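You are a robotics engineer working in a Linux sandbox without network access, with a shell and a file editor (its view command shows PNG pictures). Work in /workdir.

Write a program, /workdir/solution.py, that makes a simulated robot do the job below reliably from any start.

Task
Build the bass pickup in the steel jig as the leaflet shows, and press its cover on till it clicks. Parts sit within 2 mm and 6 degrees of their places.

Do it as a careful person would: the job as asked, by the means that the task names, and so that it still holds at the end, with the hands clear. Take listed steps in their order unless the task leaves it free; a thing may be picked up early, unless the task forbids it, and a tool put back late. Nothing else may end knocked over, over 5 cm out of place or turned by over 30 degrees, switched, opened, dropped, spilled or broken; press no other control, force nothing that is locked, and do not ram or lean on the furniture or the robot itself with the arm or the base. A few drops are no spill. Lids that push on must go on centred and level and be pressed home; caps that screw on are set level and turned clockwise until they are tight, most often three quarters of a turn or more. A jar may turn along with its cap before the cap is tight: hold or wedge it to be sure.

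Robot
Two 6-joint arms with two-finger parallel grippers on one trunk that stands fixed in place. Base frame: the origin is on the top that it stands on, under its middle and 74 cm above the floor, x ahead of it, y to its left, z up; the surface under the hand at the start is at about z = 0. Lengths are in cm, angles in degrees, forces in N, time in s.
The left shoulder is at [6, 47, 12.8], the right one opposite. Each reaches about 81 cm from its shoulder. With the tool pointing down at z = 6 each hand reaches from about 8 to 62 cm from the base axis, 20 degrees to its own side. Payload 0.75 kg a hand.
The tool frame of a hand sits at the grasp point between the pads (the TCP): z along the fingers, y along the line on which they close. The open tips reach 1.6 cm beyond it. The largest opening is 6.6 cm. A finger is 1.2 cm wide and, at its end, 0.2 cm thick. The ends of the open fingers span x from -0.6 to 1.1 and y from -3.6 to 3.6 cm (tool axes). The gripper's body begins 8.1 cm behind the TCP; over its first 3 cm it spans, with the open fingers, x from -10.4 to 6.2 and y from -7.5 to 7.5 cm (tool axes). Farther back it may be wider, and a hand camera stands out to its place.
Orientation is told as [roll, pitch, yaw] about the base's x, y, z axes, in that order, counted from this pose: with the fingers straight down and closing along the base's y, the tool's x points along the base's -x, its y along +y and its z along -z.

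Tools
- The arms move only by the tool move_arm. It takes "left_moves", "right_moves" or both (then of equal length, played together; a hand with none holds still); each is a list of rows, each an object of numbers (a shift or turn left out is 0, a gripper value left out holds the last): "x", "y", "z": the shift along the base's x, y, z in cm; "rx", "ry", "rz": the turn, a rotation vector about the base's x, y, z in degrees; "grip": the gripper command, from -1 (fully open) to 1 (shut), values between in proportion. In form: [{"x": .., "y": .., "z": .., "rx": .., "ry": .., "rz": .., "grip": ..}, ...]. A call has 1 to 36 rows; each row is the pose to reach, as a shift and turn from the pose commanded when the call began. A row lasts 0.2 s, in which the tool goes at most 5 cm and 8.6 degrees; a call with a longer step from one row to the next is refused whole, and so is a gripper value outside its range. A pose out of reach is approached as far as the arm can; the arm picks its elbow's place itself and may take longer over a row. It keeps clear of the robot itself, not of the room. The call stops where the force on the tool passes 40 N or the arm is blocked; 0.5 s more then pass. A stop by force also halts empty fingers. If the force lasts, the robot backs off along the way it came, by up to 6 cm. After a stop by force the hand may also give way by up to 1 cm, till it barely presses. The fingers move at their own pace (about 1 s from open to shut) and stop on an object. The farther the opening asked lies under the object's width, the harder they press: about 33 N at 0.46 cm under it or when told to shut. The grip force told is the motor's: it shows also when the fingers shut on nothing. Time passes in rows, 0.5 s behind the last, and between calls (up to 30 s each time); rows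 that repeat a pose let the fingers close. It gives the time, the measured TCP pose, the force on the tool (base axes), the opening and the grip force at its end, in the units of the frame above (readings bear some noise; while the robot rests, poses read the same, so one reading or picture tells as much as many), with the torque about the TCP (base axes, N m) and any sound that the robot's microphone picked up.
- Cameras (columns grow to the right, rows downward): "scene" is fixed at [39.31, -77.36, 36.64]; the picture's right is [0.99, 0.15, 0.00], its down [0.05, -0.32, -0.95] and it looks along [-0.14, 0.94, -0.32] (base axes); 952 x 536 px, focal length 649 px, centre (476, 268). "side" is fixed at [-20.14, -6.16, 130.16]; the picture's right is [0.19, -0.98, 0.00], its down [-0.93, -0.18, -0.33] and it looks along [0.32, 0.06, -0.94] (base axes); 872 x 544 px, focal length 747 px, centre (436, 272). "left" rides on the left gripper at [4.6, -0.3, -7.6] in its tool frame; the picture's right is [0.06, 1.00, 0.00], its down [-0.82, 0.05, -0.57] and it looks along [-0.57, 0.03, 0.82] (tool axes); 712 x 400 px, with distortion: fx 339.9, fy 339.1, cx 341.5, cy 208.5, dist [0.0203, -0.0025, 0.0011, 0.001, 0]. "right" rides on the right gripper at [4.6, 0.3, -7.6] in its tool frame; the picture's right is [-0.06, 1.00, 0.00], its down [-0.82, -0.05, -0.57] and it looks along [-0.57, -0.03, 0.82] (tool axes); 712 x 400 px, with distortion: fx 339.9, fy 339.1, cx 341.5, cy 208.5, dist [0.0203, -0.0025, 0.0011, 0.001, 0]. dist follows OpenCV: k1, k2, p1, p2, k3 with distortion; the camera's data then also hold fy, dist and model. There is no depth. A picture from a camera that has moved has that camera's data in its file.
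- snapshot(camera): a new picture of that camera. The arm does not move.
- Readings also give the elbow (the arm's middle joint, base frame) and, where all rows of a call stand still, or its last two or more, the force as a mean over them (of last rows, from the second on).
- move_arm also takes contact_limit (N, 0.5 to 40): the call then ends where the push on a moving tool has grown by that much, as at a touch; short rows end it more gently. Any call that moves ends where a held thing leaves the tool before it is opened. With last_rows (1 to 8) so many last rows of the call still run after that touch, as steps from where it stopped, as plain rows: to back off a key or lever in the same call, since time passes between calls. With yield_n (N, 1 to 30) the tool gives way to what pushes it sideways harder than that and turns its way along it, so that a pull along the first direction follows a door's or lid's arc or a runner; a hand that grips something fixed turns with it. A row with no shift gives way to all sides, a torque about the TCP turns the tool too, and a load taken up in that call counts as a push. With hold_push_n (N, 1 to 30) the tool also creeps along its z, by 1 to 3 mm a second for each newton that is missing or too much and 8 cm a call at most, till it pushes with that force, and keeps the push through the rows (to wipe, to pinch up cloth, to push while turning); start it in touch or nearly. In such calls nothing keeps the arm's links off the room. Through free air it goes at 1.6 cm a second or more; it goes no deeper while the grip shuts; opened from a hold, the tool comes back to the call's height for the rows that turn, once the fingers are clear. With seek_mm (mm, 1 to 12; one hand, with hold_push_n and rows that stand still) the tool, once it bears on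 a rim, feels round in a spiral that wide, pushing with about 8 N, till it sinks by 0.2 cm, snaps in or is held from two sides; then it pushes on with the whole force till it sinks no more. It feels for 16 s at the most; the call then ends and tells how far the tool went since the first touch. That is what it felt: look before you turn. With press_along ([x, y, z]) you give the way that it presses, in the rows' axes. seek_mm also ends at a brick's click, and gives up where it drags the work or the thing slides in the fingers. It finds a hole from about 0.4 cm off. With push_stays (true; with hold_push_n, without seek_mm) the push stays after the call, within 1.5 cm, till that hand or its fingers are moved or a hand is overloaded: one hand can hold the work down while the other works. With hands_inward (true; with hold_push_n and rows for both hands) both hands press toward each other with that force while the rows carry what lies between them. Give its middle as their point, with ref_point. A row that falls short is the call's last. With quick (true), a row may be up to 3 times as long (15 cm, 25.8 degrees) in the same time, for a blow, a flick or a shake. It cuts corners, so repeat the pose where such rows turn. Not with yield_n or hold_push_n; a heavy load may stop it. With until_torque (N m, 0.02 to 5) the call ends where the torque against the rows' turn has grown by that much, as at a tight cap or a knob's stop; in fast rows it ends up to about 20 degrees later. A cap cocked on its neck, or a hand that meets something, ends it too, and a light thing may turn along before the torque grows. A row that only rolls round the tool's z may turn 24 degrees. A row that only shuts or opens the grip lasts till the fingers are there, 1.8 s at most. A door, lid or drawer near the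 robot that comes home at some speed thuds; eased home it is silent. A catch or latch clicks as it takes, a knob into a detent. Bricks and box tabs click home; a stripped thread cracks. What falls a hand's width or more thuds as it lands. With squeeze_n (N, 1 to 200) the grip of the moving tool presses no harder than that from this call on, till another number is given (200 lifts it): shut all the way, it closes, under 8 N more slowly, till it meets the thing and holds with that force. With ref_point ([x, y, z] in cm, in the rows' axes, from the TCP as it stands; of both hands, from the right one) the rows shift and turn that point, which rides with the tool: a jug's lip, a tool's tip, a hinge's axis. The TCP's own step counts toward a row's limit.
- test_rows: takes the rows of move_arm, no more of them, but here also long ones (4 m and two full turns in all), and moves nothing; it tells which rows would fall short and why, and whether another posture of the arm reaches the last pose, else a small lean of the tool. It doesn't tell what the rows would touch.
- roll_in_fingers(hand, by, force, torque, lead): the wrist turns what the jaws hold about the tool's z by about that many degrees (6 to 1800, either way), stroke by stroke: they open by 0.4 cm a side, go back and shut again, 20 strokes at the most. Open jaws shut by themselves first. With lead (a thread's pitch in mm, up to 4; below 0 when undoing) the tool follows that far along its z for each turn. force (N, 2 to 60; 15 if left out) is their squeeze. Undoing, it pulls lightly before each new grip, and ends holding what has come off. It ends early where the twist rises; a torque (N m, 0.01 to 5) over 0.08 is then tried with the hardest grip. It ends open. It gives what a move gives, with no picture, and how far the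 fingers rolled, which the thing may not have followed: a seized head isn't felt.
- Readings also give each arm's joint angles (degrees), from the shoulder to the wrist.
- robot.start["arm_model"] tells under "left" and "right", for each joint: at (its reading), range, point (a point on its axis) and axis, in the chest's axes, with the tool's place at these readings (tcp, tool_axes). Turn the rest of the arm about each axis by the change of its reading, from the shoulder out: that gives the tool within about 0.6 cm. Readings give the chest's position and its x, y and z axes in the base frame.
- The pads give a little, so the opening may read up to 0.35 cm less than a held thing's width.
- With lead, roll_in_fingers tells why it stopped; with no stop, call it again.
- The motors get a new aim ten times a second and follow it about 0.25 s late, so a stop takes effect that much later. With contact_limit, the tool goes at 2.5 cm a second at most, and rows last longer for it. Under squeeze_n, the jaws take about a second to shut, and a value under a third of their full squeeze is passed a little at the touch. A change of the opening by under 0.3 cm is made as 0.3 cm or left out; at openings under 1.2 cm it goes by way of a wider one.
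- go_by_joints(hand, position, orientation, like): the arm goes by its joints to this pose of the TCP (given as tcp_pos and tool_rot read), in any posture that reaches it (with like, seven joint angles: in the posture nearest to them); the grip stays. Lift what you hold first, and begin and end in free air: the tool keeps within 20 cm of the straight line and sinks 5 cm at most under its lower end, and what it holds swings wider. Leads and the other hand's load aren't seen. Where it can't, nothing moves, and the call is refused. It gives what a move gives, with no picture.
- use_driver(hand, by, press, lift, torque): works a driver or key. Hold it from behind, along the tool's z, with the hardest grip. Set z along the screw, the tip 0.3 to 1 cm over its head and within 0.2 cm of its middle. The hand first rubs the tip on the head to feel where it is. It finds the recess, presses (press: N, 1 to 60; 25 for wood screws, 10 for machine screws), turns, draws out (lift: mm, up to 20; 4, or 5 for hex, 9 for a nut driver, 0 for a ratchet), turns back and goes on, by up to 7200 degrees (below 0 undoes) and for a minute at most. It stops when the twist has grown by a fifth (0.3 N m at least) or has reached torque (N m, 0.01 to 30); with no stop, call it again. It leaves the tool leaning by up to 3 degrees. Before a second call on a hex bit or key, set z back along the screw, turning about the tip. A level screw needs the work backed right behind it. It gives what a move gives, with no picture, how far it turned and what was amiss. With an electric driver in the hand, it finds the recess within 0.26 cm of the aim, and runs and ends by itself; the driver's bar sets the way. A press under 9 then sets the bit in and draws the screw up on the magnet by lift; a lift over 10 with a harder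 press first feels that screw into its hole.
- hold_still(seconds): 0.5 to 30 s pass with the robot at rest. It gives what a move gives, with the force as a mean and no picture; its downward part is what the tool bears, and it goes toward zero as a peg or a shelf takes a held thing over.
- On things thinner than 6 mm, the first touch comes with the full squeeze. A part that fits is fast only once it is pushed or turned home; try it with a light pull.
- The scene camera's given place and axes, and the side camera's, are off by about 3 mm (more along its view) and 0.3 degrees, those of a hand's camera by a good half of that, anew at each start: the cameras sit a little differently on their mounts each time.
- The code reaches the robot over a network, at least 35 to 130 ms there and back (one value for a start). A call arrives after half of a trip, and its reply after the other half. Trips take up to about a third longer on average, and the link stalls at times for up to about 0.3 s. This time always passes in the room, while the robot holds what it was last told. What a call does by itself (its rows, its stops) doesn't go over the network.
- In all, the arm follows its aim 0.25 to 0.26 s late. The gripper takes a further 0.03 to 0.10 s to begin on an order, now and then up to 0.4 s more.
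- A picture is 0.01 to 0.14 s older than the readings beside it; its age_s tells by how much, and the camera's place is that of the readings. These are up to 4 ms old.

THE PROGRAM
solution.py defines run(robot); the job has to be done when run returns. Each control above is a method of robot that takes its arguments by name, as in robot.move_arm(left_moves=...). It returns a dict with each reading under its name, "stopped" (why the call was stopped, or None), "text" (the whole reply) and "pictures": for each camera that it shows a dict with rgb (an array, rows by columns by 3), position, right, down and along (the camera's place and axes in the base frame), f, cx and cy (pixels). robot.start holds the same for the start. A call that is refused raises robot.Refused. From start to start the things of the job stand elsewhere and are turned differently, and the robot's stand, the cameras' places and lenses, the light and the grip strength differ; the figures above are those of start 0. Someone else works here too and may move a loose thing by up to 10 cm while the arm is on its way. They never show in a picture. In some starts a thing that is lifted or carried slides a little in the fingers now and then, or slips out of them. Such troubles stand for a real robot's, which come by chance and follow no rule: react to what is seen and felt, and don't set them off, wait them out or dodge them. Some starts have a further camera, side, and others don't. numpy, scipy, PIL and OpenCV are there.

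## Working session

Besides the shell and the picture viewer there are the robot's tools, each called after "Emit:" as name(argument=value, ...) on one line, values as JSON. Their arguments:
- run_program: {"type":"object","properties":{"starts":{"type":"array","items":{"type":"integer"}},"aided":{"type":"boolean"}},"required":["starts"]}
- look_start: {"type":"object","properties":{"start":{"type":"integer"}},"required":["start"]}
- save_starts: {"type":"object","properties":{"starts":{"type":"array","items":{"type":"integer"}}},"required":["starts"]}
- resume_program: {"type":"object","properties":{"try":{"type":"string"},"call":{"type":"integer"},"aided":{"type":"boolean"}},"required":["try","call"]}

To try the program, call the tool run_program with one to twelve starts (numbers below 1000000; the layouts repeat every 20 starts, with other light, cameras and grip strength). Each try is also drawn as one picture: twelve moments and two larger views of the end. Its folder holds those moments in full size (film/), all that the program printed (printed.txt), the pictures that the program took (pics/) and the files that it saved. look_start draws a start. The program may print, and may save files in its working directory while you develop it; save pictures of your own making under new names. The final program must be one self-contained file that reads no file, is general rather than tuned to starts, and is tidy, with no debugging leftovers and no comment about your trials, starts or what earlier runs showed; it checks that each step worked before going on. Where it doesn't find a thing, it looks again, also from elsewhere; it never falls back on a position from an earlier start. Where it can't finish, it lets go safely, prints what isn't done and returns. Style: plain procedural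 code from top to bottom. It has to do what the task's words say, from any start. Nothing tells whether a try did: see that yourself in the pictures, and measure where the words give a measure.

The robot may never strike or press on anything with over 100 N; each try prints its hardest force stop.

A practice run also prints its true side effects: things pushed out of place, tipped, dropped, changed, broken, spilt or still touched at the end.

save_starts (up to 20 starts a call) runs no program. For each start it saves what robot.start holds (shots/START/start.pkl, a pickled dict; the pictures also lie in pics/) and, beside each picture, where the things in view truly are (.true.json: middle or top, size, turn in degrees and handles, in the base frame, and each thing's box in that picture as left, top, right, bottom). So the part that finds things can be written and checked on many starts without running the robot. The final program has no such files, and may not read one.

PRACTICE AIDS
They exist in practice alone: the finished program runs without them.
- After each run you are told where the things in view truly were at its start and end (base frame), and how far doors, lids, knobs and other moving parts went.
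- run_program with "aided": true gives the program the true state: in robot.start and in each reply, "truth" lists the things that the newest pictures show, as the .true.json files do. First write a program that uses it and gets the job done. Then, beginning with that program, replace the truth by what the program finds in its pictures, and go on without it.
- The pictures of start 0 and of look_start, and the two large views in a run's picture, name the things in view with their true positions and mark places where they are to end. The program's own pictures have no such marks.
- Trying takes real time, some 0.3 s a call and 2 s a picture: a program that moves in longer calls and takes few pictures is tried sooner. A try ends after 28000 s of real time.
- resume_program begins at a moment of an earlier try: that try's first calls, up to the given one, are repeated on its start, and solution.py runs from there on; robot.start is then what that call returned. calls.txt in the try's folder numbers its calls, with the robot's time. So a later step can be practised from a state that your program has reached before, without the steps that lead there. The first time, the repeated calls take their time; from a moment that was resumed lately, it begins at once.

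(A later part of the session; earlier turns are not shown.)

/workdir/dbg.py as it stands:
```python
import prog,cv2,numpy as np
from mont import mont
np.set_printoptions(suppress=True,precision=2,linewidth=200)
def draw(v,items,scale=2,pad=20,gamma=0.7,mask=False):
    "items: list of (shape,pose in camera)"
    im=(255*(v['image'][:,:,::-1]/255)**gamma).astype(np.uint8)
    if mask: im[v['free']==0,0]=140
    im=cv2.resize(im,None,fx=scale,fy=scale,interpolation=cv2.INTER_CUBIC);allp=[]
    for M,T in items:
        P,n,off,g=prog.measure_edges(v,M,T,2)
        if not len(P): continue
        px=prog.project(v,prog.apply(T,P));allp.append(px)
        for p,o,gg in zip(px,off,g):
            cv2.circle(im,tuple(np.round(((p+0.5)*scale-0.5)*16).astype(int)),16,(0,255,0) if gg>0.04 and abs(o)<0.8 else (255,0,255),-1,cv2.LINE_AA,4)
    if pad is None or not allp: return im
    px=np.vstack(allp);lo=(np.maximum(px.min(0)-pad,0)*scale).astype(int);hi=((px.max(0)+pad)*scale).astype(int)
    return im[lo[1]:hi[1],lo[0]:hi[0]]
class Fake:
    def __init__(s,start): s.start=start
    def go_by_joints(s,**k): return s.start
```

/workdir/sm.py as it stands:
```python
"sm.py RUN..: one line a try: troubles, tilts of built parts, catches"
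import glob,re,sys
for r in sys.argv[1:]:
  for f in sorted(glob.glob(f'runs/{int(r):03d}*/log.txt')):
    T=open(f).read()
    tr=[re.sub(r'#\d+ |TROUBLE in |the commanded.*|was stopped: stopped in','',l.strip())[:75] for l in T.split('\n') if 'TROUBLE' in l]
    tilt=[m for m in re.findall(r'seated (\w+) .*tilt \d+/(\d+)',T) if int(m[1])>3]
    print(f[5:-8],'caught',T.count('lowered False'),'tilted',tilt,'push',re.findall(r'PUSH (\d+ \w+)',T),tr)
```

Emit:
run_program(starts=[140,141,142,143,144,145,146,147,148,149,150,151], aided=true)

```text
start 140: the program ran to its end; ended at 795 s after 437 calls; force stops 0; side effects: none; picture: runs/056_start140/film.png
truly, at the start (base frame, cm): base plate middle [40.8, 23.5, 1.8], turned -90.0 degrees; ferrite bar middle [22.2, 23.5, 2.0], turned -90.0 degrees; wound coil middle [37.5, 13.8, 1.2], turned 6.0 degrees; ferrite bar middle [26.8, 23.5, 2.0], turned -90.0 degrees; wound coil middle [22.9, 32.6, 1.5], turned -70.0 degrees; pole piece middle [40.9, -21.9, 1.8], turned 163.0 degrees; pole piece middle [17.4, -20.8, 0.9], turned 127.0 degrees; pole piece middle [16.8, -24.7, 0.9], turned 5.0 degrees; pole piece middle [18.6, -32.4, 0.9], turned 89.0 degrees; pole piece middle [42.5, -15.5, 1.8], turned -98.0 degrees; pole piece middle [35.4, -20.3, 1.8], turned 56.0 degrees; pole piece middle [34.4, -25.7, 1.8], turned -50.0 degrees; pole piece middle [34.0, -13.7, 1.8], turned -93.0 degrees; pickup cover middle [42.7, -8.5, 2.0], turned -91.0 degrees; pole board middle [32.8, -17.5, 0.7], turned -90.0 degrees; coil board middle [32.0, 23.5, 0.8], turned -90.0 degrees
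truly, at the end (base frame, cm): base plate middle [30.0, 3.0, 2.6], turned 90.0 degrees; ferrite bar middle [31.2, 3.0, 2.4], turned -90.0 degrees; wound coil middle [31.1, 3.0, 3.5], turned -90.0 degrees; ferrite bar middle [28.9, 3.0, 2.4], turned -90.0 degrees; wound coil middle [28.9, 3.1, 3.5], turned -90.0 degrees; pole piece middle [28.9, 3.9, 3.7], turned 72.0 degrees; pole piece middle [31.1, 4.0, 3.7], turned 33.0 degrees; pole piece middle [31.1, 5.8, 3.7], turned -86.0 degrees; pole piece middle [31.2, 2.2, 3.7], turned -46.0 degrees; pole piece middle [28.9, 5.8, 3.7], turned 88.0 degrees; pole piece middle [31.2, 0.3, 3.7], turned -33.0 degrees; pole piece middle [28.9, 2.2, 3.7], turned -149.0 degrees; pole piece middle [28.9, 0.4, 3.7], turned 177.0 degrees; pickup cover middle [30.0, 3.0, 3.2], turned -90.0 degrees; coil board middle [32.0, 23.5, 0.8], turned -90.0 degrees; pole board middle [32.8, -17.5, 0.7], turned -90.0 degrees
The pickup is built and its cover has clicked home.
end t 795.3 real 965 built 14 calls 437 pics 136

start 141: the program ran to its end; ended at 764 s after 404 calls; force stops 0; side effects: none; picture: runs/056_start141/film.png
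truly, at the start (base frame, cm): base plate middle [35.3, 33.1, 1.8], turned 113.0 degrees; ferrite bar middle [17.9, 28.9, 2.0], turned -95.0 degrees; wound coil middle [26.7, 20.9, 1.6], turned 157.0 degrees; ferrite bar middle [22.5, 28.4, 2.0], turned -95.0 degrees; wound coil middle [23.3, 36.8, 1.6], turned -26.0 degrees; pole piece middle [19.9, -8.0, 1.8], turned -95.0 degrees; pole piece middle [11.1, -21.6, 0.9], turned 111.0 degrees; pole piece middle [19.6, -24.3, 0.9], turned -69.0 degrees; pole piece middle [19.4, -10.5, 1.8], turned -78.0 degrees; pole piece middle [27.4, -19.3, 1.8], turned 25.0 degrees; pole piece middle [26.8, -7.2, 1.8], turned 146.0 degrees; pole piece middle [21.8, -20.4, 1.8], turned 143.0 degrees; pole piece middle [36.0, -4.6, 1.8], turned -51.0 degrees; pickup cover middle [38.5, -20.1, 1.9], turned -34.0 degrees; leaflet middle [52.6, 12.9, 13.3], turned -90.0 degrees; coil board middle [27.7, 28.0, 0.8], turned -95.0 degrees
truly, at the end (base frame, cm): base plate middle [25.0, 8.0, 2.6], turned -90.0 degrees; ferrite bar middle [26.1, 8.0, 2.4], turned 90.0 degrees; wound coil middle [26.2, 8.0, 3.5], turned 90.0 degrees; ferrite bar middle [23.8, 8.0, 2.4], turned -90.0 degrees; wound coil middle [23.9, 8.0, 3.5], turned 90.0 degrees; pole piece middle [23.9, 8.9, 3.7], turned 178.0 degrees; pole piece middle [26.2, 10.8, 3.7], turned 29.0 degrees; pole piece middle [23.9, 10.7, 3.7], turned -151.0 degrees; pole piece middle [23.9, 7.1, 3.7], turned 118.0 degrees; pole piece middle [26.2, 5.3, 3.7], turned -66.0 degrees; pole piece middle [26.2, 7.1, 3.7], turned 61.0 degrees; pole piece middle [23.9, 5.3, 3.7], turned 58.0 degrees; pole piece middle [26.2, 8.9, 3.7], turned 94.0 degrees; pickup cover middle [25.0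, 8.0, 3.2], turned 90.0 degrees; coil board middle [27.7, 28.0, 0.8], turned -95.0 degrees; pole board middle [27.0, -12.5, 0.7], turned -90.0 degrees
The pickup is built and its cover has clicked home.
end t 763.9 real 901 built 14 calls 404 pics 124

start 142: the program ran to its end; ended at 775 s after 408 calls; force stops 0; side effects: none; picture: runs/056_start142/film.png
truly, at the start (base frame, cm): base plate middle [37.6, 14.1, 1.5], turned 1.0 degrees; ferrite bar middle [22.2, 23.5, 2.0], turned -90.0 degrees; wound coil middle [44.4, 22.5, 1.6], turned -75.0 degrees; ferrite bar middle [26.8, 23.5, 2.0], turned -90.0 degrees; wound coil middle [35.0, 23.5, 1.6], turned -90.0 degrees; pole piece middle [26.4, -21.9, 1.8], turned -25.0 degrees; pole piece middle [13.4, -27.4, 0.9], turned 78.0 degrees; pole piece middle [20.5, -22.3, 1.8], turned -22.0 degrees; pole piece middle [20.3, -17.8, 1.8], turned 35.0 degrees; pole piece middle [34.8, -10.0, 1.8], turned -155.0 degrees; pole piece middle [37.2, -15.7, 1.8], turned -21.0 degrees; pole piece middle [43.2, -14.2, 1.8], turned -79.0 degrees; pole piece middle [33.5, -24.0, 1.8], turned -131.0 degrees; pickup cover middle [41.0, -23.4, 2.1], turned -140.0 degrees; steel pickup jig middle [30.0, 3.0, 1.0], turned -90.0 degrees; coil board middle [32.0, 23.5, 0.8], turned -90.0 degrees
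truly, at the end (base frame, cm): base plate middle [30.0, 3.1, 2.6], turned -90.0 degrees; ferrite bar middle [28.9, 3.1, 2.4], turned -90.0 degrees; wound coil middle [31.2, 3.1, 3.5], turned -90.0 degrees; ferrite bar middle [31.2, 3.1, 2.4], turned -90.0 degrees; wound coil middle [28.9, 3.1, 3.5], turned -90.0 degrees; pole piece middle [28.9, 2.2, 3.7], turned -117.0 degrees; pole piece middle [31.2, 5.8, 3.7], turned -42.0 degrees; pole piece middle [31.2, 4.0, 3.7], turned -117.0 degrees; pole piece middle [31.2, 2.2, 3.7], turned -58.0 degrees; pole piece middle [28.9, 0.4, 3.7], turned 156.0 degrees; pole piece middle [31.2, 0.4, 3.7], turned -115.0 degrees; pole piece middle [28.9, 5.8, 3.7], turned 130.0 degrees; pole piece middle [28.9, 4.0, 3.7], turned 141.0 degrees; pickup cover middle [30.0, 3.1, 3.2], turned -90.0 degrees; coil board middle [32.0, 23.5, 0.8], turned -90.0 degrees; pole board middle [32.0, -17.5, 0.7], turned -90.0 degrees
The pickup is built and its cover has clicked home.
end t 775.1 real 929 built 14 calls 408 pics 128

start 143: the program ran to its end; ended at 1332 s after 680 calls; force stops 0; side effects: none; picture: runs/056_start143/film.png
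truly, at the start (base frame, cm): base plate middle [32.5, 32.3, 1.7], turned 58.0 degrees; ferrite bar middle [12.2, 23.5, 2.0], turned -90.0 degrees; wound coil middle [20.2, 23.5, 1.6], turned -90.0 degrees; ferrite bar middle [16.8, 23.5, 2.0], turned -90.0 degrees; wound coil middle [25.0, 23.5, 1.6], turned -90.0 degrees; pole piece middle [25.9, -10.9, 1.8], turned 54.0 degrees; pole piece middle [3.4, -21.8, 0.9], turned -176.0 degrees; pole piece middle [8.8, -18.9, 0.9], turned -172.0 degrees; pole piece middle [2.3, -28.8, 0.9], turned 8.0 degrees; pole piece middle [22.3, -24.7, 1.8], turned -62.0 degrees; pole piece middle [27.9, -7.2, 0.5], turned -1.0 degrees; pole piece middle [11.6, -9.5, 1.8], turned 22.0 degrees; pole piece middle [27.2, -25.1, 1.8], turned -106.0 degrees; pickup cover middle [33.6, -25.6, 1.8], turned 89.0 degrees; leaflet middle [47.5, 3.0, 13.3], turned -90.0 degrees; steel pickup jig middle [20.0, 3.0, 1.0], turned -90.0 degrees
truly, at the end (base frame, cm): base plate middle [16.1, 4.1, 2.6], turned 88.0 degrees; ferrite bar middle [14.9, 4.1, 2.4], turned -92.0 degrees; wound coil middle [15.0, 4.1, 3.5], turned -92.0 degrees; ferrite bar middle [17.2, 4.0, 2.4], turned 88.0 degrees; wound coil middle [17.2, 4.0, 3.5], turned -92.0 degrees; pole piece middle [14.9, 1.4, 3.7], turned 59.0 degrees; pole piece middle [17.2, 3.1, 3.7], turned 92.0 degrees; pole piece middle [15.0, 5.0, 3.7], turned 106.0 degrees; pole piece middle [17.2, 4.9, 3.7], turned -96.0 degrees; pole piece middle [15.1, 6.8, 3.7], turned -140.0 degrees; pole piece middle [17.3, 6.7, 3.7], turned -31.0 degrees; pole piece middle [15.0, 3.2, 3.7], turned 86.0 degrees; pole piece middle [17.1, 1.3, 3.7], turned 161.0 degrees; pickup cover middle [31.4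, 0.3, 1.2], turned 91.0 degrees; coil board middle [22.0, 23.5, 0.8], turned -90.0 degrees; pole board middle [23.2, -16.7, 0.7], turned -91.0 degrees
the cover cannot be made out in the fingers
the work in the jig cannot be made out
the right arm cannot reach there
the right arm cannot reach there
the work in the jig cannot be made out
the work in the jig cannot be made out
the work in the jig cannot be made out
the work in the jig cannot be made out
the right arm cannot reach there
the right arm cannot reach there
the right arm cannot reach there
the work in the jig cannot be made out
the work in the jig cannot be made out
the work in the jig cannot be made out
Not done: fitting cover 1, pressing the cover home
end t 1331.7 real 1466 built 13 calls 680 pics 181

start 144: the program ran to its end; ended at 836 s after 436 calls; force stops 0; side effects: none; picture: runs/056_start144/film.png
truly, at the start (base frame, cm): base plate middle [26.0, 31.9, 1.8], turned 1.0 degrees; ferrite bar middle [12.2, 23.5, 2.0], turned -90.0 degrees; wound coil middle [28.9, 14.3, 1.3], turned 17.0 degrees; ferrite bar middle [16.8, 23.5, 2.0], turned -90.0 degrees; wound coil middle [25.0, 23.5, 1.6], turned -90.0 degrees; pole piece middle [17.4, -22.2, 1.8], turned 129.0 degrees; pole piece middle [8.6, -28.6, 0.9], turned 4.0 degrees; pole piece middle [4.4, -22.1, 0.9], turned 33.0 degrees; pole piece middle [11.6, -17.0, 1.8], turned -178.0 degrees; pole piece middle [21.6, -14.4, 1.8], turned -82.0 degrees; pole piece middle [28.3, -8.1, 0.5], turned 175.0 degrees; pole piece middle [22.9, -9.6, 1.8], turned -105.0 degrees; pole piece middle [35.2, -21.2, 0.9], turned -64.0 degrees; pickup cover middle [24.6, -20.0, 2.1], turned 1.0 degrees; leaflet middle [46.5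, 4.2, 13.3], turned -91.0 degrees; steel pickup jig middle [20.0, 3.0, 1.0], turned -90.0 degrees
truly, at the end (base frame, cm): base plate middle [20.0, 3.0, 2.6], turned -90.0 degrees; ferrite bar middle [18.8, 3.0, 2.4], turned -90.0 degrees; wound coil middle [21.2, 3.1, 3.5], turned -90.0 degrees; ferrite bar middle [21.2, 3.0, 2.4], turned 90.0 degrees; wound coil middle [18.9, 3.1, 3.5], turned 90.0 degrees; pole piece middle [21.2, 4.0, 3.7], turned -117.0 degrees; pole piece middle [18.9, 5.7, 3.7], turned -117.0 degrees; pole piece middle [18.9, 3.9, 3.7], turned 89.0 degrees; pole piece middle [18.9, 2.1, 3.7], turned -60.0 degrees; pole piece middle [21.2, 5.8, 3.7], turned -91.0 degrees; pole piece middle [18.9, 0.3, 3.7], turned -148.0 degrees; pole piece middle [21.2, 2.2, 3.7], turned -84.0 degrees; pickup cover middle [20.0, 3.0, 3.2], turned 90.0 degrees; coil board middle [22.0, 23.5, 0.8], turned -90.0 degrees; pole board middle [20.4, -17.1, 0.7], turned -95.0 degrees; steel pickup jig middle [20.0, 3.0, 1.0], turned -90.0 degrees
The pickup is built and its cover has clicked home.
end t 835.5 real 987 built 14 calls 436 pics 130

start 145: the program ran to its end; ended at 815 s after 451 calls; force stops 0; side effects: none; picture: runs/056_start145/film.png
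truly, at the start (base frame, cm): base plate middle [43.4, 25.0, 1.8], turned 34.0 degrees; ferrite bar middle [22.2, 18.5, 2.0], turned -90.0 degrees; wound coil middle [26.3, 11.1, 1.6], turned 150.0 degrees; ferrite bar middle [26.8, 18.5, 2.0], turned -90.0 degrees; wound coil middle [38.1, 13.3, 1.6], turned 95.0 degrees; pole piece middle [25.8, -31.7, 0.9], turned -94.0 degrees; pole piece middle [24.3, -29.0, 1.8], turned 68.0 degrees; pole piece middle [16.2, -30.3, 0.9], turned -176.0 degrees; pole piece middle [23.6, -35.3, 0.9], turned -5.0 degrees; pole piece middle [26.3, -13.0, 0.9], turned -123.0 degrees; pole piece middle [32.8, -17.7, 1.8], turned 81.0 degrees; pole piece middle [33.5, -14.8, 1.8], turned 43.0 degrees; pole piece middle [31.4, -21.7, 1.8], turned -137.0 degrees; pickup cover middle [41.0, -27.8, 2.1], turned 0.0 degrees; coil board middle [32.0, 18.5, 0.8], turned -90.0 degrees; steel pickup jig middle [30.0, -2.0, 1.0], turned -90.0 degrees
truly, at the end (base frame, cm): base plate middle [30.0, -1.9, 2.6], turned 90.0 degrees; ferrite bar middle [28.9, -2.0, 2.4], turned -90.0 degrees; wound coil middle [28.9, -1.9, 3.5], turned -90.0 degrees; ferrite bar middle [31.2, -1.9, 2.4], turned -90.0 degrees; wound coil middle [31.2, -1.9, 3.5], turned -90.0 degrees; pole piece middle [31.2, -2.8, 3.7], turned -93.0 degrees; pole piece middle [28.9, 0.7, 3.7], turned -30.0 degrees; pole piece middle [31.2, -1.0, 3.7], turned 32.0 degrees; pole piece middle [31.2, -4.6, 3.7], turned 91.0 degrees; pole piece middle [31.2, 0.8, 3.7], turned 58.0 degrees; pole piece middle [28.9, -1.1, 3.7], turned -180.0 degrees; pole piece middle [28.9, -4.7, 3.7], turned 121.0 degrees; pole piece middle [28.9, -2.9, 3.7], turned -61.0 degrees; pickup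 cover middle [30.0, -1.9, 3.2], turned 90.0 degrees; pole board middle [32.0, -22.5, 0.7], turned -90.0 degrees; coil board middle [32.0, 18.5, 0.8], turned -90.0 degrees
The pickup is built and its cover has clicked home.
end t 814.8 real 1025 built 14 calls 451 pics 146

start 146: the program ran to its end; ended at 921 s after 503 calls; force stops 0; side effects: none; picture: runs/056_start146/film.png
truly, at the start (base frame, cm): base plate middle [29.8, 26.3, 1.6], turned -157.0 degrees; ferrite bar middle [7.7, 16.7, 2.0], turned -89.0 degrees; wound coil middle [14.2, 26.4, 1.4], turned -111.0 degrees; ferrite bar middle [12.3, 16.7, 2.0], turned -89.0 degrees; wound coil middle [25.6, 15.7, 1.6], turned -153.0 degrees; pole piece middle [23.5, -14.2, 1.8], turned -178.0 degrees; pole piece middle [1.2, -30.5, 0.9], turned -130.0 degrees; pole piece middle [4.1, -34.4, 0.9], turned -47.0 degrees; pole piece middle [10.3, -34.0, 0.9], turned 85.0 degrees; pole piece middle [18.5, -14.3, 1.8], turned -152.0 degrees; pole piece middle [21.5, -29.7, 1.8], turned -86.0 degrees; pole piece middle [28.5, -17.0, 1.8], turned -84.0 degrees; pole piece middle [18.5, -31.2, 0.5], turned -175.0 degrees; pickup cover middle [23.1, -21.6, 2.1], turned -89.0 degrees; leaflet middle [42.5, -2.0, 13.3], turned -90.0 degrees; steel pickup jig middle [15.0, -2.0, 1.0], turned -90.0 degrees
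truly, at the end (base frame, cm): base plate middle [15.0, -2.2, 2.6], turned 90.0 degrees; ferrite bar middle [13.9, -2.2, 2.4], turned -90.0 degrees; wound coil middle [16.2, -2.2, 3.5], turned 90.0 degrees; ferrite bar middle [16.2, -2.2, 2.4], turned -90.0 degrees; wound coil middle [13.9, -2.2, 3.5], turned 90.0 degrees; pole piece middle [13.9, -4.9, 3.7], turned 149.0 degrees; pole piece middle [13.8, 0.5, 3.7], turned -55.0 degrees; pole piece middle [16.2, -3.1, 3.7], turned 116.0 degrees; pole piece middle [13.8, -1.3, 3.7], turned -147.0 degrees; pole piece middle [13.9, -3.1, 3.7], turned 119.0 degrees; pole piece middle [16.2, 0.5, 3.7], turned 16.0 degrees; pickup cover middle [15.0, -2.2, 3.2], turned -90.0 degrees; pole board middle [17.1, -21.7, 0.7], turned -89.0 degrees; coil board middle [17.5, 16.8, 0.8], turned -89.0 degrees; steel pickup jig middle [15.1, -2.2, 1.0], turned -90.0 degrees
The pickup is built and its cover has clicked home.
end t 920.7 real 1094 built 14 calls 503 pics 157

start 147: the program ran to its end; ended at 931 s after 485 calls; force stops 0; side effects: none; picture: runs/056_start147/film.png
truly, at the start (base frame, cm): base plate middle [42.5, 21.0, 1.8], turned 104.0 degrees; ferrite bar middle [22.2, 28.5, 2.0], turned -90.0 degrees; wound coil middle [30.2, 28.5, 1.6], turned -90.0 degrees; ferrite bar middle [26.8, 28.5, 2.0], turned -90.0 degrees; wound coil middle [40.7, 36.0, 1.6], turned 39.0 degrees; pole piece middle [28.5, -16.6, 1.8], turned -160.0 degrees; pole piece middle [18.7, -17.8, 0.5], turned -96.0 degrees; pole piece middle [25.7, -11.0, 1.8], turned -103.0 degrees; pole piece middle [14.9, -17.4, 0.9], turned 43.0 degrees; pole piece middle [33.6, -17.2, 1.8], turned -112.0 degrees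; pole piece middle [20.3, -8.1, 1.8], turned 19.0 degrees; pole piece middle [37.6, -21.9, 0.5], turned 179.0 degrees; pole piece middle [26.9, -19.7, 1.8], turned -82.0 degrees; pickup cover middle [35.7, -8.7, 2.1], turned -143.0 degrees; pole board middle [32.4, -12.2, 0.7], turned -92.0 degrees; steel pickup jig middle [30.0, 8.0, 1.0], turned -90.0 degrees
truly, at the end (base frame, cm): base plate middle [30.0, 8.0, 2.6], turned 90.0 degrees; ferrite bar middle [28.9, 8.0, 2.4], turned -90.0 degrees; wound coil middle [31.2, 8.0, 3.5], turned -90.0 degrees; ferrite bar middle [31.2, 7.9, 2.4], turned -90.0 degrees; wound coil middle [28.9, 8.0, 3.5], turned 90.0 degrees; pole piece middle [28.9, 5.3, 3.7], turned 120.0 degrees; pole piece middle [31.2, 10.7, 3.7], turned -154.0 degrees; pole piece middle [28.9, 8.9, 3.7], turned -27.0 degrees; pole piece middle [28.8, 10.7, 3.7], turned 38.0 degrees; pole piece middle [31.2, 7.1, 3.7], turned -32.0 degrees; pole piece middle [31.2, 5.3, 3.7], turned 58.0 degrees; pole piece middle [31.2, 8.9, 3.7], turned 39.0 degrees; pole piece middle [28.9, 7.1, 3.7], turned -65.0 degrees; pickup cover middle [30.0, 8.0, 3.2], turned -90.0 degrees; coil board middle [32.0, 28.5, 0.8], turned -90.0 degrees; pole board middle [32.4, -12.2, 0.7], turned -92.0 degrees
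the pole is not where it was
The pickup is built and its cover has clicked home.
end t 930.7 real 1126 built 14 calls 485 pics 145

start 148: the program ran to its end; ended at 848 s after 438 calls; force stops 0; side effects: none; picture: runs/056_start148/film.png
truly, at the start (base frame, cm): base plate middle [43.0, 34.4, 1.8], turned -179.0 degrees; ferrite bar middle [22.2, 28.5, 2.0], turned -90.0 degrees; wound coil middle [21.9, 20.1, 1.6], turned -167.0 degrees; ferrite bar middle [26.8, 28.5, 2.0], turned -90.0 degrees; wound coil middle [42.8, 23.2, 1.6], turned -54.0 degrees; pole piece middle [36.3, -4.9, 1.8], turned 150.0 degrees; pole piece middle [18.9, -20.9, 0.9], turned -87.0 degrees; pole piece middle [24.5, -22.9, 0.9], turned 93.0 degrees; pole piece middle [21.8, -15.6, 1.8], turned 83.0 degrees; pole piece middle [42.2, -5.3, 1.8], turned 145.0 degrees; pole piece middle [45.5, -8.2, 0.5], turned -95.0 degrees; pole piece middle [32.1, -12.0, 1.8], turned -70.0 degrees; pole piece middle [42.6, -15.9, 1.8], turned -145.0 degrees; pickup cover middle [38.0, -12.5, 2.1], turned -90.0 degrees; pole board middle [32.0, -12.5, 0.7], turned -90.0 degrees; steel pickup jig middle [30.0, 8.0, 1.0], turned -90.0 degrees
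truly, at the end (base frame, cm): base plate middle [30.0, 8.0, 2.6], turned 90.0 degrees; ferrite bar middle [31.2, 8.0, 2.4], turned -90.0 degrees; wound coil middle [28.8, 8.0, 3.5], turned -90.0 degrees; ferrite bar middle [28.9, 8.0, 2.4], turned -90.0 degrees; wound coil middle [31.2, 8.0, 3.5], turned -90.0 degrees; pole piece middle [28.8, 5.3, 3.7], turned 150.0 degrees; pole piece middle [31.1, 5.3, 3.7], turned -12.0 degrees; pole piece middle [28.8, 10.7, 3.7], turned -57.0 degrees; pole piece middle [31.1, 7.1, 3.7], turned 0.0 degrees; pole piece middle [28.8, 8.8, 3.7], turned 121.0 degrees; pole piece middle [31.1, 10.7, 3.7], turned -28.0 degrees; pole piece middle [28.8, 7.0, 3.7], turned -120.0 degrees; pole piece middle [31.1, 8.9, 3.7], turned 172.0 degrees; pickup cover middle [30.0, 8.0, 3.2], turned -90.0 degrees; coil board middle [32.0, 28.5, 0.8], turned -90.0 degrees; pole board middle [32.0, -12.5, 0.7], turned -90.0 degrees
The pickup is built and its cover has clicked home.
end t 847.8 real 1008 built 14 calls 438 pics 133

start 149: the program ran to its end; ended at 746 s after 404 calls; force stops 0; side effects: none; picture: runs/056_start149/film.png
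truly, at the start (base frame, cm): base plate middle [32.2, 25.3, 1.8], turned -4.0 degrees; ferrite bar middle [17.2, 18.5, 2.0], turned -90.0 degrees; wound coil middle [21.3, 28.0, 1.1], turned 0.0 degrees; ferrite bar middle [21.8, 18.5, 2.0], turned -90.0 degrees; wound coil middle [18.2, 11.0, 1.6], turned 25.0 degrees; pole piece middle [28.0, -12.9, 0.9], turned 77.0 degrees; pole piece middle [11.3, -20.7, 0.9], turned -59.0 degrees; pole piece middle [10.6, -25.1, 0.9], turned -22.0 degrees; pole piece middle [20.0, -35.1, 0.9], turned 32.0 degrees; pole piece middle [40.3, -14.2, 0.9], turned -160.0 degrees; pole piece middle [29.5, -29.7, 1.8], turned 11.0 degrees; pole piece middle [25.6, -30.2, 1.8], turned -87.0 degrees; pole piece middle [38.6, -28.5, 1.8], turned 141.0 degrees; pickup cover middle [29.9, -20.4, 2.1], turned -70.0 degrees; coil board middle [27.0, 18.5, 0.8], turned -90.0 degrees; steel pickup jig middle [25.0, -2.0, 1.0], turned -90.0 degrees
truly, at the end (base frame, cm): base plate middle [25.0, -2.0, 2.6], turned 90.0 degrees; ferrite bar middle [26.2, -2.0, 2.4], turned 90.0 degrees; wound coil middle [23.9, -2.0, 3.5], turned 90.0 degrees; ferrite bar middle [23.9, -2.0, 2.4], turned -90.0 degrees; wound coil middle [26.2, -2.0, 3.5], turned 90.0 degrees; pole piece middle [23.9, -1.1, 3.7], turned 81.0 degrees; pole piece middle [26.2, 0.8, 3.7], turned 32.0 degrees; pole piece middle [26.2, -1.1, 3.7], turned 59.0 degrees; pole piece middle [26.2, -2.9, 3.7], turned 79.0 degrees; pole piece middle [24.0, 0.7, 3.7], turned 116.0 degrees; pole piece middle [24.0, -2.9, 3.7], turned 98.0 degrees; pole piece middle [23.9, -4.7, 3.7], turned 2.0 degrees; pole piece middle [26.2, -4.7, 3.7], turned 157.0 degrees; pickup cover middle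 [25.0, -2.0, 3.2], turned 90.0 degrees; pole board middle [27.0, -22.5, 0.7], turned -90.0 degrees; coil board middle [27.0, 18.5, 0.8], turned -90.0 degrees
The pickup is built and its cover has clicked home.
end t 746.2 real 908 built 14 calls 404 pics 127

start 150: the program ran to its end; ended at 872 s after 456 calls; force stops 0; side effects: none; picture: runs/056_start150/film.png
truly, at the start (base frame, cm): base plate middle [47.8, 26.9, 1.8], turned -91.0 degrees; ferrite bar middle [27.6, 27.3, 2.0], turned -91.0 degrees; wound coil middle [26.9, 37.4, 1.3], turned 63.0 degrees; ferrite bar middle [32.2, 27.2, 2.0], turned -91.0 degrees; wound coil middle [37.6, 22.1, 1.6], turned 74.0 degrees; pole piece middle [25.2, -2.7, 0.5], turned 6.0 degrees; pole piece middle [18.4, -25.2, 0.9], turned 6.0 degrees; pole piece middle [25.4, -26.6, 0.9], turned -155.0 degrees; pole piece middle [21.9, -23.1, 0.9], turned -47.0 degrees; pole piece middle [35.5, -21.1, 0.5], turned 0.0 degrees; pole piece middle [37.5, -17.1, 1.8], turned -67.0 degrees; pole piece middle [49.5, -15.6, 1.8], turned -11.0 degrees; pole piece middle [41.5, -17.0, 1.8], turned 40.0 degrees; pickup cover middle [42.0, -7.0, 2.1], turned -141.0 degrees; pole board middle [37.8, -10.9, 0.7], turned -84.0 degrees; steel pickup jig middle [35.0, 8.0, 1.0], turned -90.0 degrees
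truly, at the end (base frame, cm): base plate middle [35.0, 8.0, 2.6], turned 90.0 degrees; ferrite bar middle [33.9, 8.0, 2.4], turned -90.0 degrees; wound coil middle [36.1, 8.0, 3.5], turned 90.0 degrees; ferrite bar middle [36.2, 8.0, 2.4], turned -90.0 degrees; wound coil middle [33.9, 7.9, 3.5], turned 90.0 degrees; pole piece middle [36.1, 10.6, 3.7], turned 0.0 degrees; pole piece middle [33.9, 10.6, 3.7], turned -90.0 degrees; pole piece middle [36.2, 7.0, 3.7], turned 103.0 degrees; pole piece middle [36.2, 5.2, 3.7], turned -139.0 degrees; pole piece middle [36.2, 8.8, 3.7], turned -30.0 degrees; pole piece middle [33.9, 8.9, 3.7], turned -151.0 degrees; pole piece middle [33.9, 7.1, 3.7], turned 143.0 degrees; pole piece middle [33.9, 5.3, 3.7], turned -55.0 degrees; pickup cover middle [35.0, 8.0, 3.2], turned -90.0 degrees; coil board middle [37.4, 27.2, 0.8], turned -91.0 degrees; pole board middle [37.8, -10.9, 0.7], turned -84.0 degrees
the coil is not where it was
The pickup is built and its cover has clicked home.
end t 872.2 real 1028 built 14 calls 456 pics 139

start 151: the program ran to its end; ended at 1064 s after 547 calls; force stops 0; side effects: none; picture: runs/056_start151/film.png
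truly, at the start (base frame, cm): base plate middle [25.8, 15.2, 1.8], turned 6.0 degrees; ferrite bar middle [22.2, 23.5, 2.0], turned -90.0 degrees; wound coil middle [29.7, 32.9, 1.3], turned -12.0 degrees; ferrite bar middle [26.8, 23.5, 2.0], turned -90.0 degrees; wound coil middle [18.8, 32.8, 1.2], turned -179.0 degrees; pole piece middle [31.1, -18.6, 1.8], turned 1.0 degrees; pole piece middle [16.7, -20.1, 0.9], turned -165.0 degrees; pole piece middle [23.3, -28.6, 0.9], turned -73.0 degrees; pole piece middle [14.7, -23.7, 0.9], turned -45.0 degrees; pole piece middle [30.6, -10.9, 1.8], turned 134.0 degrees; pole piece middle [34.8, -26.8, 0.9], turned -127.0 degrees; pole piece middle [24.5, -11.2, 1.8], turned -75.0 degrees; pole piece middle [27.1, -8.2, 0.9], turned 127.0 degrees; pickup cover middle [41.2, -12.3, 2.1], turned -167.0 degrees; pole board middle [32.0, -17.5, 0.7], turned -90.0 degrees; coil board middle [32.0, 23.5, 0.8], turned -90.0 degrees
truly, at the end (base frame, cm): base plate middle [21.4, 2.7, 2.2], turned -90.0 degrees; ferrite bar middle [22.3, 2.1, 0.6], turned -89.0 degrees; wound coil middle [20.8, 2.4, 0.7], turned 91.0 degrees; ferrite bar middle [19.0, 2.4, 1.7], turned -97.0 degrees; wound coil middle [17.4, 2.1, 0.7], turned 90.0 degrees; pole piece middle [20.8, -0.3, 0.9], turned -91.0 degrees; pole piece middle [17.4, 4.8, 0.9], turned 76.0 degrees; pole piece middle [17.4, 1.2, 0.9], turned -66.0 degrees; pole piece middle [17.4, 3.0, 0.9], turned -47.0 degrees; pole piece middle [20.8, 1.5, 0.9], turned 152.0 degrees; pole piece middle [17.4, -0.6, 0.9], turned -61.0 degrees; pole piece middle [20.8, 3.3, 0.9], turned 4.0 degrees; pole piece middle [20.8, 5.1, 0.9], turned -147.0 degrees; pickup cover middle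 [16.8, 1.4, 2.5], turned -78.0 degrees; coil board middle [32.0, 23.5, 0.8], turned -90.0 degrees; pole board middle [32.0, -17.5, 0.7], turned -90.0 degrees
the coil is not where it was
the work in the jig cannot be made out
the cover is not where it was
the work in the jig cannot be made out
the cover is not where it was
neither hand can take the cover where it lies
Not done: fitting cover 1, pressing the cover home
end t 1064.1 real 1260 built 13 calls 547 pics 188
```

```bash
cd /workdir; python3 sm.py 56
```

```text
056_start140 caught 0 tilted [] push ['22 snap'] []
056_start141 caught 0 tilted [] push ['22 snap'] []
056_start142 caught 0 tilted [] push ['22 snap'] []
056_start143 caught 1 tilted [] push [] ['793 v133 see_held the cover cannot be made out in the fingers', '827 v136 see_work the work in the jig cannot be made out', '863 v139 glide the right arm cannot reach there', '908 v144 glide the right arm cannot reach there', '948 v147 see_work the work in the jig cannot be made out', '984 v150 see_work the work in the jig cannot be made out', '1027 v154 see_work the work in the jig cannot be made out', '1067 v158 see_work the work in the jig cannot be made out', '1108 v162 glide the right arm cannot reach there', '1152 v166 glide the right arm cannot reach there', '1189 v169 glide the right arm cannot reach there', '1229 v172 see_work the work in the jig cannot be made out', '1264 v175 see_work the work in the jig cannot be made out', '1311 v180 see_work the work in the jig cannot be made out']
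056_start144 caught 1 tilted [] push ['22 snap'] []
056_start145 caught 2 tilted [] push ['22 snap'] []
056_start146 caught 2 tilted [] push ['22 snap'] []
056_start147 caught 1 tilted [] push ['22 snap'] ['381 v72 approach the pole is not where it was']
056_start148 caught 0 tilted [] push ['22 snap'] []
056_start149 caught 0 tilted [] push ['22 snap'] []
056_start150 caught 0 tilted [] push ['22 snap'] ['313 v58 approach the coil is not where it was']
056_start151 caught 0 tilted [] push [] ['334 v57 approach the coil is not where it was', '774 v128 see_work the work in the jig cannot be made out', '818 v134 approach the cover is not where it was', '990 v177 see_work the work in the jig cannot be made out', '1042 v183 approach the cover is not where it was', '1059 v187 plan_grasp neither hand can take the cover where it lies']
```

```bash
cd /workdir; sed -n '/PART cover/,$p' runs/056_start143/log.txt | cut -c1-190 | head -24; echo; sed -n '/PART cover/,$p' runs/056_start151/log.txt | cut -c1-190 | head -24
```

```text
 764 #417 v130 PART cover 0
 776 #420 v131   again 0.05 cover [ 33.03 -25.9    1.99] sh 0.99/177 | est-true [-0.6 -0.3  0.2] tilt 7/7
 780 #422 v132   again 0.02 cover [ 33.04 -25.91   1.97] sh 0.88/177 | est-true [-0.6 -0.3  0.2] tilt 7/7
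 786 #426 v132    settle mm [-0.4 -0.7 -0.5] [-0.2  0.1  0. ]
 788 #427 v132  picked right w 5.01 pinch [-3.12  0.    1.45] axis [ 0.  0. -1.] q [ 30.   7. 121.   9.  52. -66.]
 793 #429 v133 TROUBLE in see_held the cover cannot be made out in the fingers
 793 #429 v133  place cover [31.  0.] 90
 803 #433 v133    settle mm [ 1.  -3.1 -8.8] [-1.1  0.3 -0.3]
 807 #435 v133 PART cover 0
 812 #437 v134   again 0.54 cover [30.99  0.54  1.23] sh 0.98/177 | est-true [-0.4 -0.3  0. ] tilt 0/0
 816 #439 v135   again 0.09 cover [30.99  0.61  1.3 ] sh 0.82/177 | est-true [-0.4 -0.2  0.1] tilt 0/0
 822 #442 v135    settle mm [0.7 0.8 0.8] [-0.1 -0.1 -0. ]
 824 #443 v135  picked right w 5.01 pinch [-3.28  0.    1.32] axis [ 0.  0. -1.] q [ 61.  37.  73.   1.  68. -31.]
 827 #445 v136    held mm [-0.1 -0.4  0.5] deg [-0.2 -0.  -0.6] sh 0.81/166 pinch [-3.27  0.    1.27] w 5.01
 827 #445 v136 TROUBLE in see_work the work in the jig cannot be made out
 827 #445 v136  place cover [31.  0.] 90
 838 #449 v136    settle mm [-0.6 -0.2 -2.6] [-0.7  0.3 -0.3]
 842 #451 v136 PART cover 0
 847 #453 v137   again 0.08 cover [31.01 -0.03  1.23] sh 0.97/177 | est-true [-0.4 -0.2  0. ] tilt 0/0
 851 #455 v138   again 0.07 cover [31.02 -0.01  1.29] sh 0.83/177 | est-true [-0.4 -0.2  0.1] tilt 0/0
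 857 #458 v138    settle mm [ 1. -0.  1.] [ 0.1 -0.3 -0. ]
 859 #459 v138  picked right w 5.01 pinch [-3.2  0.   1.3] axis [-0.  0. -1.] q [ 61.  36.  74.   1.  67. -30.]
 863 #461 v139    held mm [ 0.3 -0.4  0.7] deg [-0.4  0.  -0.5] sh 0.83/167 pinch [-3.23  0.    1.23] w 5.01
 863 #461 v139   aim side 2.46 h 2.18  work [13.7 18.3  7.9] off [0.5 0.8] sh 0.60/30 | est-true [-0.3 -0.1  0.1] tilt 1/1 F [3.9, 11.2, 0.6]

 737 #386 v123 PART cover 0
 746 #388 v124   again 0.02 cover [ 41.27 -12.64   2.24] sh 0.98/177 | est-true [ 0.1 -0.3  0.1] tilt 0/0
 750 #390 v125   again 0.02 cover [ 41.29 -12.64   2.25] sh 0.86/177 | est-true [ 0.1 -0.3  0.2] tilt 0/0
 756 #393 v125    settle mm [-0.5  0.7 -0.1] [ 0.1 -0.   0.1]
 758 #394 v125  picked right w 5.0 pinch [-3.17  0.    1.41] axis [-0.  0. -1.] q [46. 28. 86.  0. 65. 35.]
 764 #396 v126    held mm [ -5.9  -0.  -11.7] deg [ 1.3 17.5 -1. ] sh 0.91/166 pinch [-3.23  0.01  1.69] w 5.0
 764 #396 v126   aim side 3.45 h 2.49  work [7.  4.6 2. ] off [0.5 0.6] sh 0.93/87 | est-true [ 0.2 -0.3  0.1] tilt 18/18 F [5.7, -6.4, 3.0]
 769 #399 v127    held mm [-0.1  0.  -0. ] deg [-0.   0.1 -0.1] sh 0.92/166 pinch [-3.23 -0.    1.68] w 5.0
 769 #399 v127   aim side 2.65 h 2.87  work [ 6.8 21.1 10.1] off [0.5 0.6] sh 0.38/115 | est-true [ 0.2 -0.2  0.1] tilt 1/1 F [5.4, 2.6, 10.8]
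 774 #402 v128    held mm [ 0.  0. -0.] deg [0. 0. 0.] sh 0.93/166 pinch [-3.23 -0.    1.68] w 5.0
 774 #402 v128 TROUBLE in see_work the work in the jig cannot be made out
 774 #402 v128  place cover [19.  0.] 90
 786 #406 v128    settle mm [  0.6  -8.2 -24.5] [-2.8  1.2 -0.8]
 790 #408 v128 PART cover 0
 796 #410 v129   again inf cover [19.    0.    1.15] sh 0.22/177 | est-true [ 1.  -0.7 -2.2] tilt 0/20
 809 #417 v132  astray cover None sh 0.94/140 
 809 #417 v132  over jig cover [] []
 818 #421 v134  looked about [19.    0.    1.15] 
 818 #421 v134 TROUBLE in approach the cover is not where it was
 818 #421 v134 PART cover 0
 829 #427 v137  astray cover None sh 0.97/149 
 829 #427 v137  over jig cover [] []
 900 #470 v158  searched ('cover', 1) 
 900 #470 v158 PART cover 0
```

```bash
cd /workdir; python3 lg.py 56 143 1.1 130 133 136 139; cp tmp/v.png tmp/v1.png; python3 lg.py 56 151 1.1 126 127 128 129
```

```text
(no output)
```

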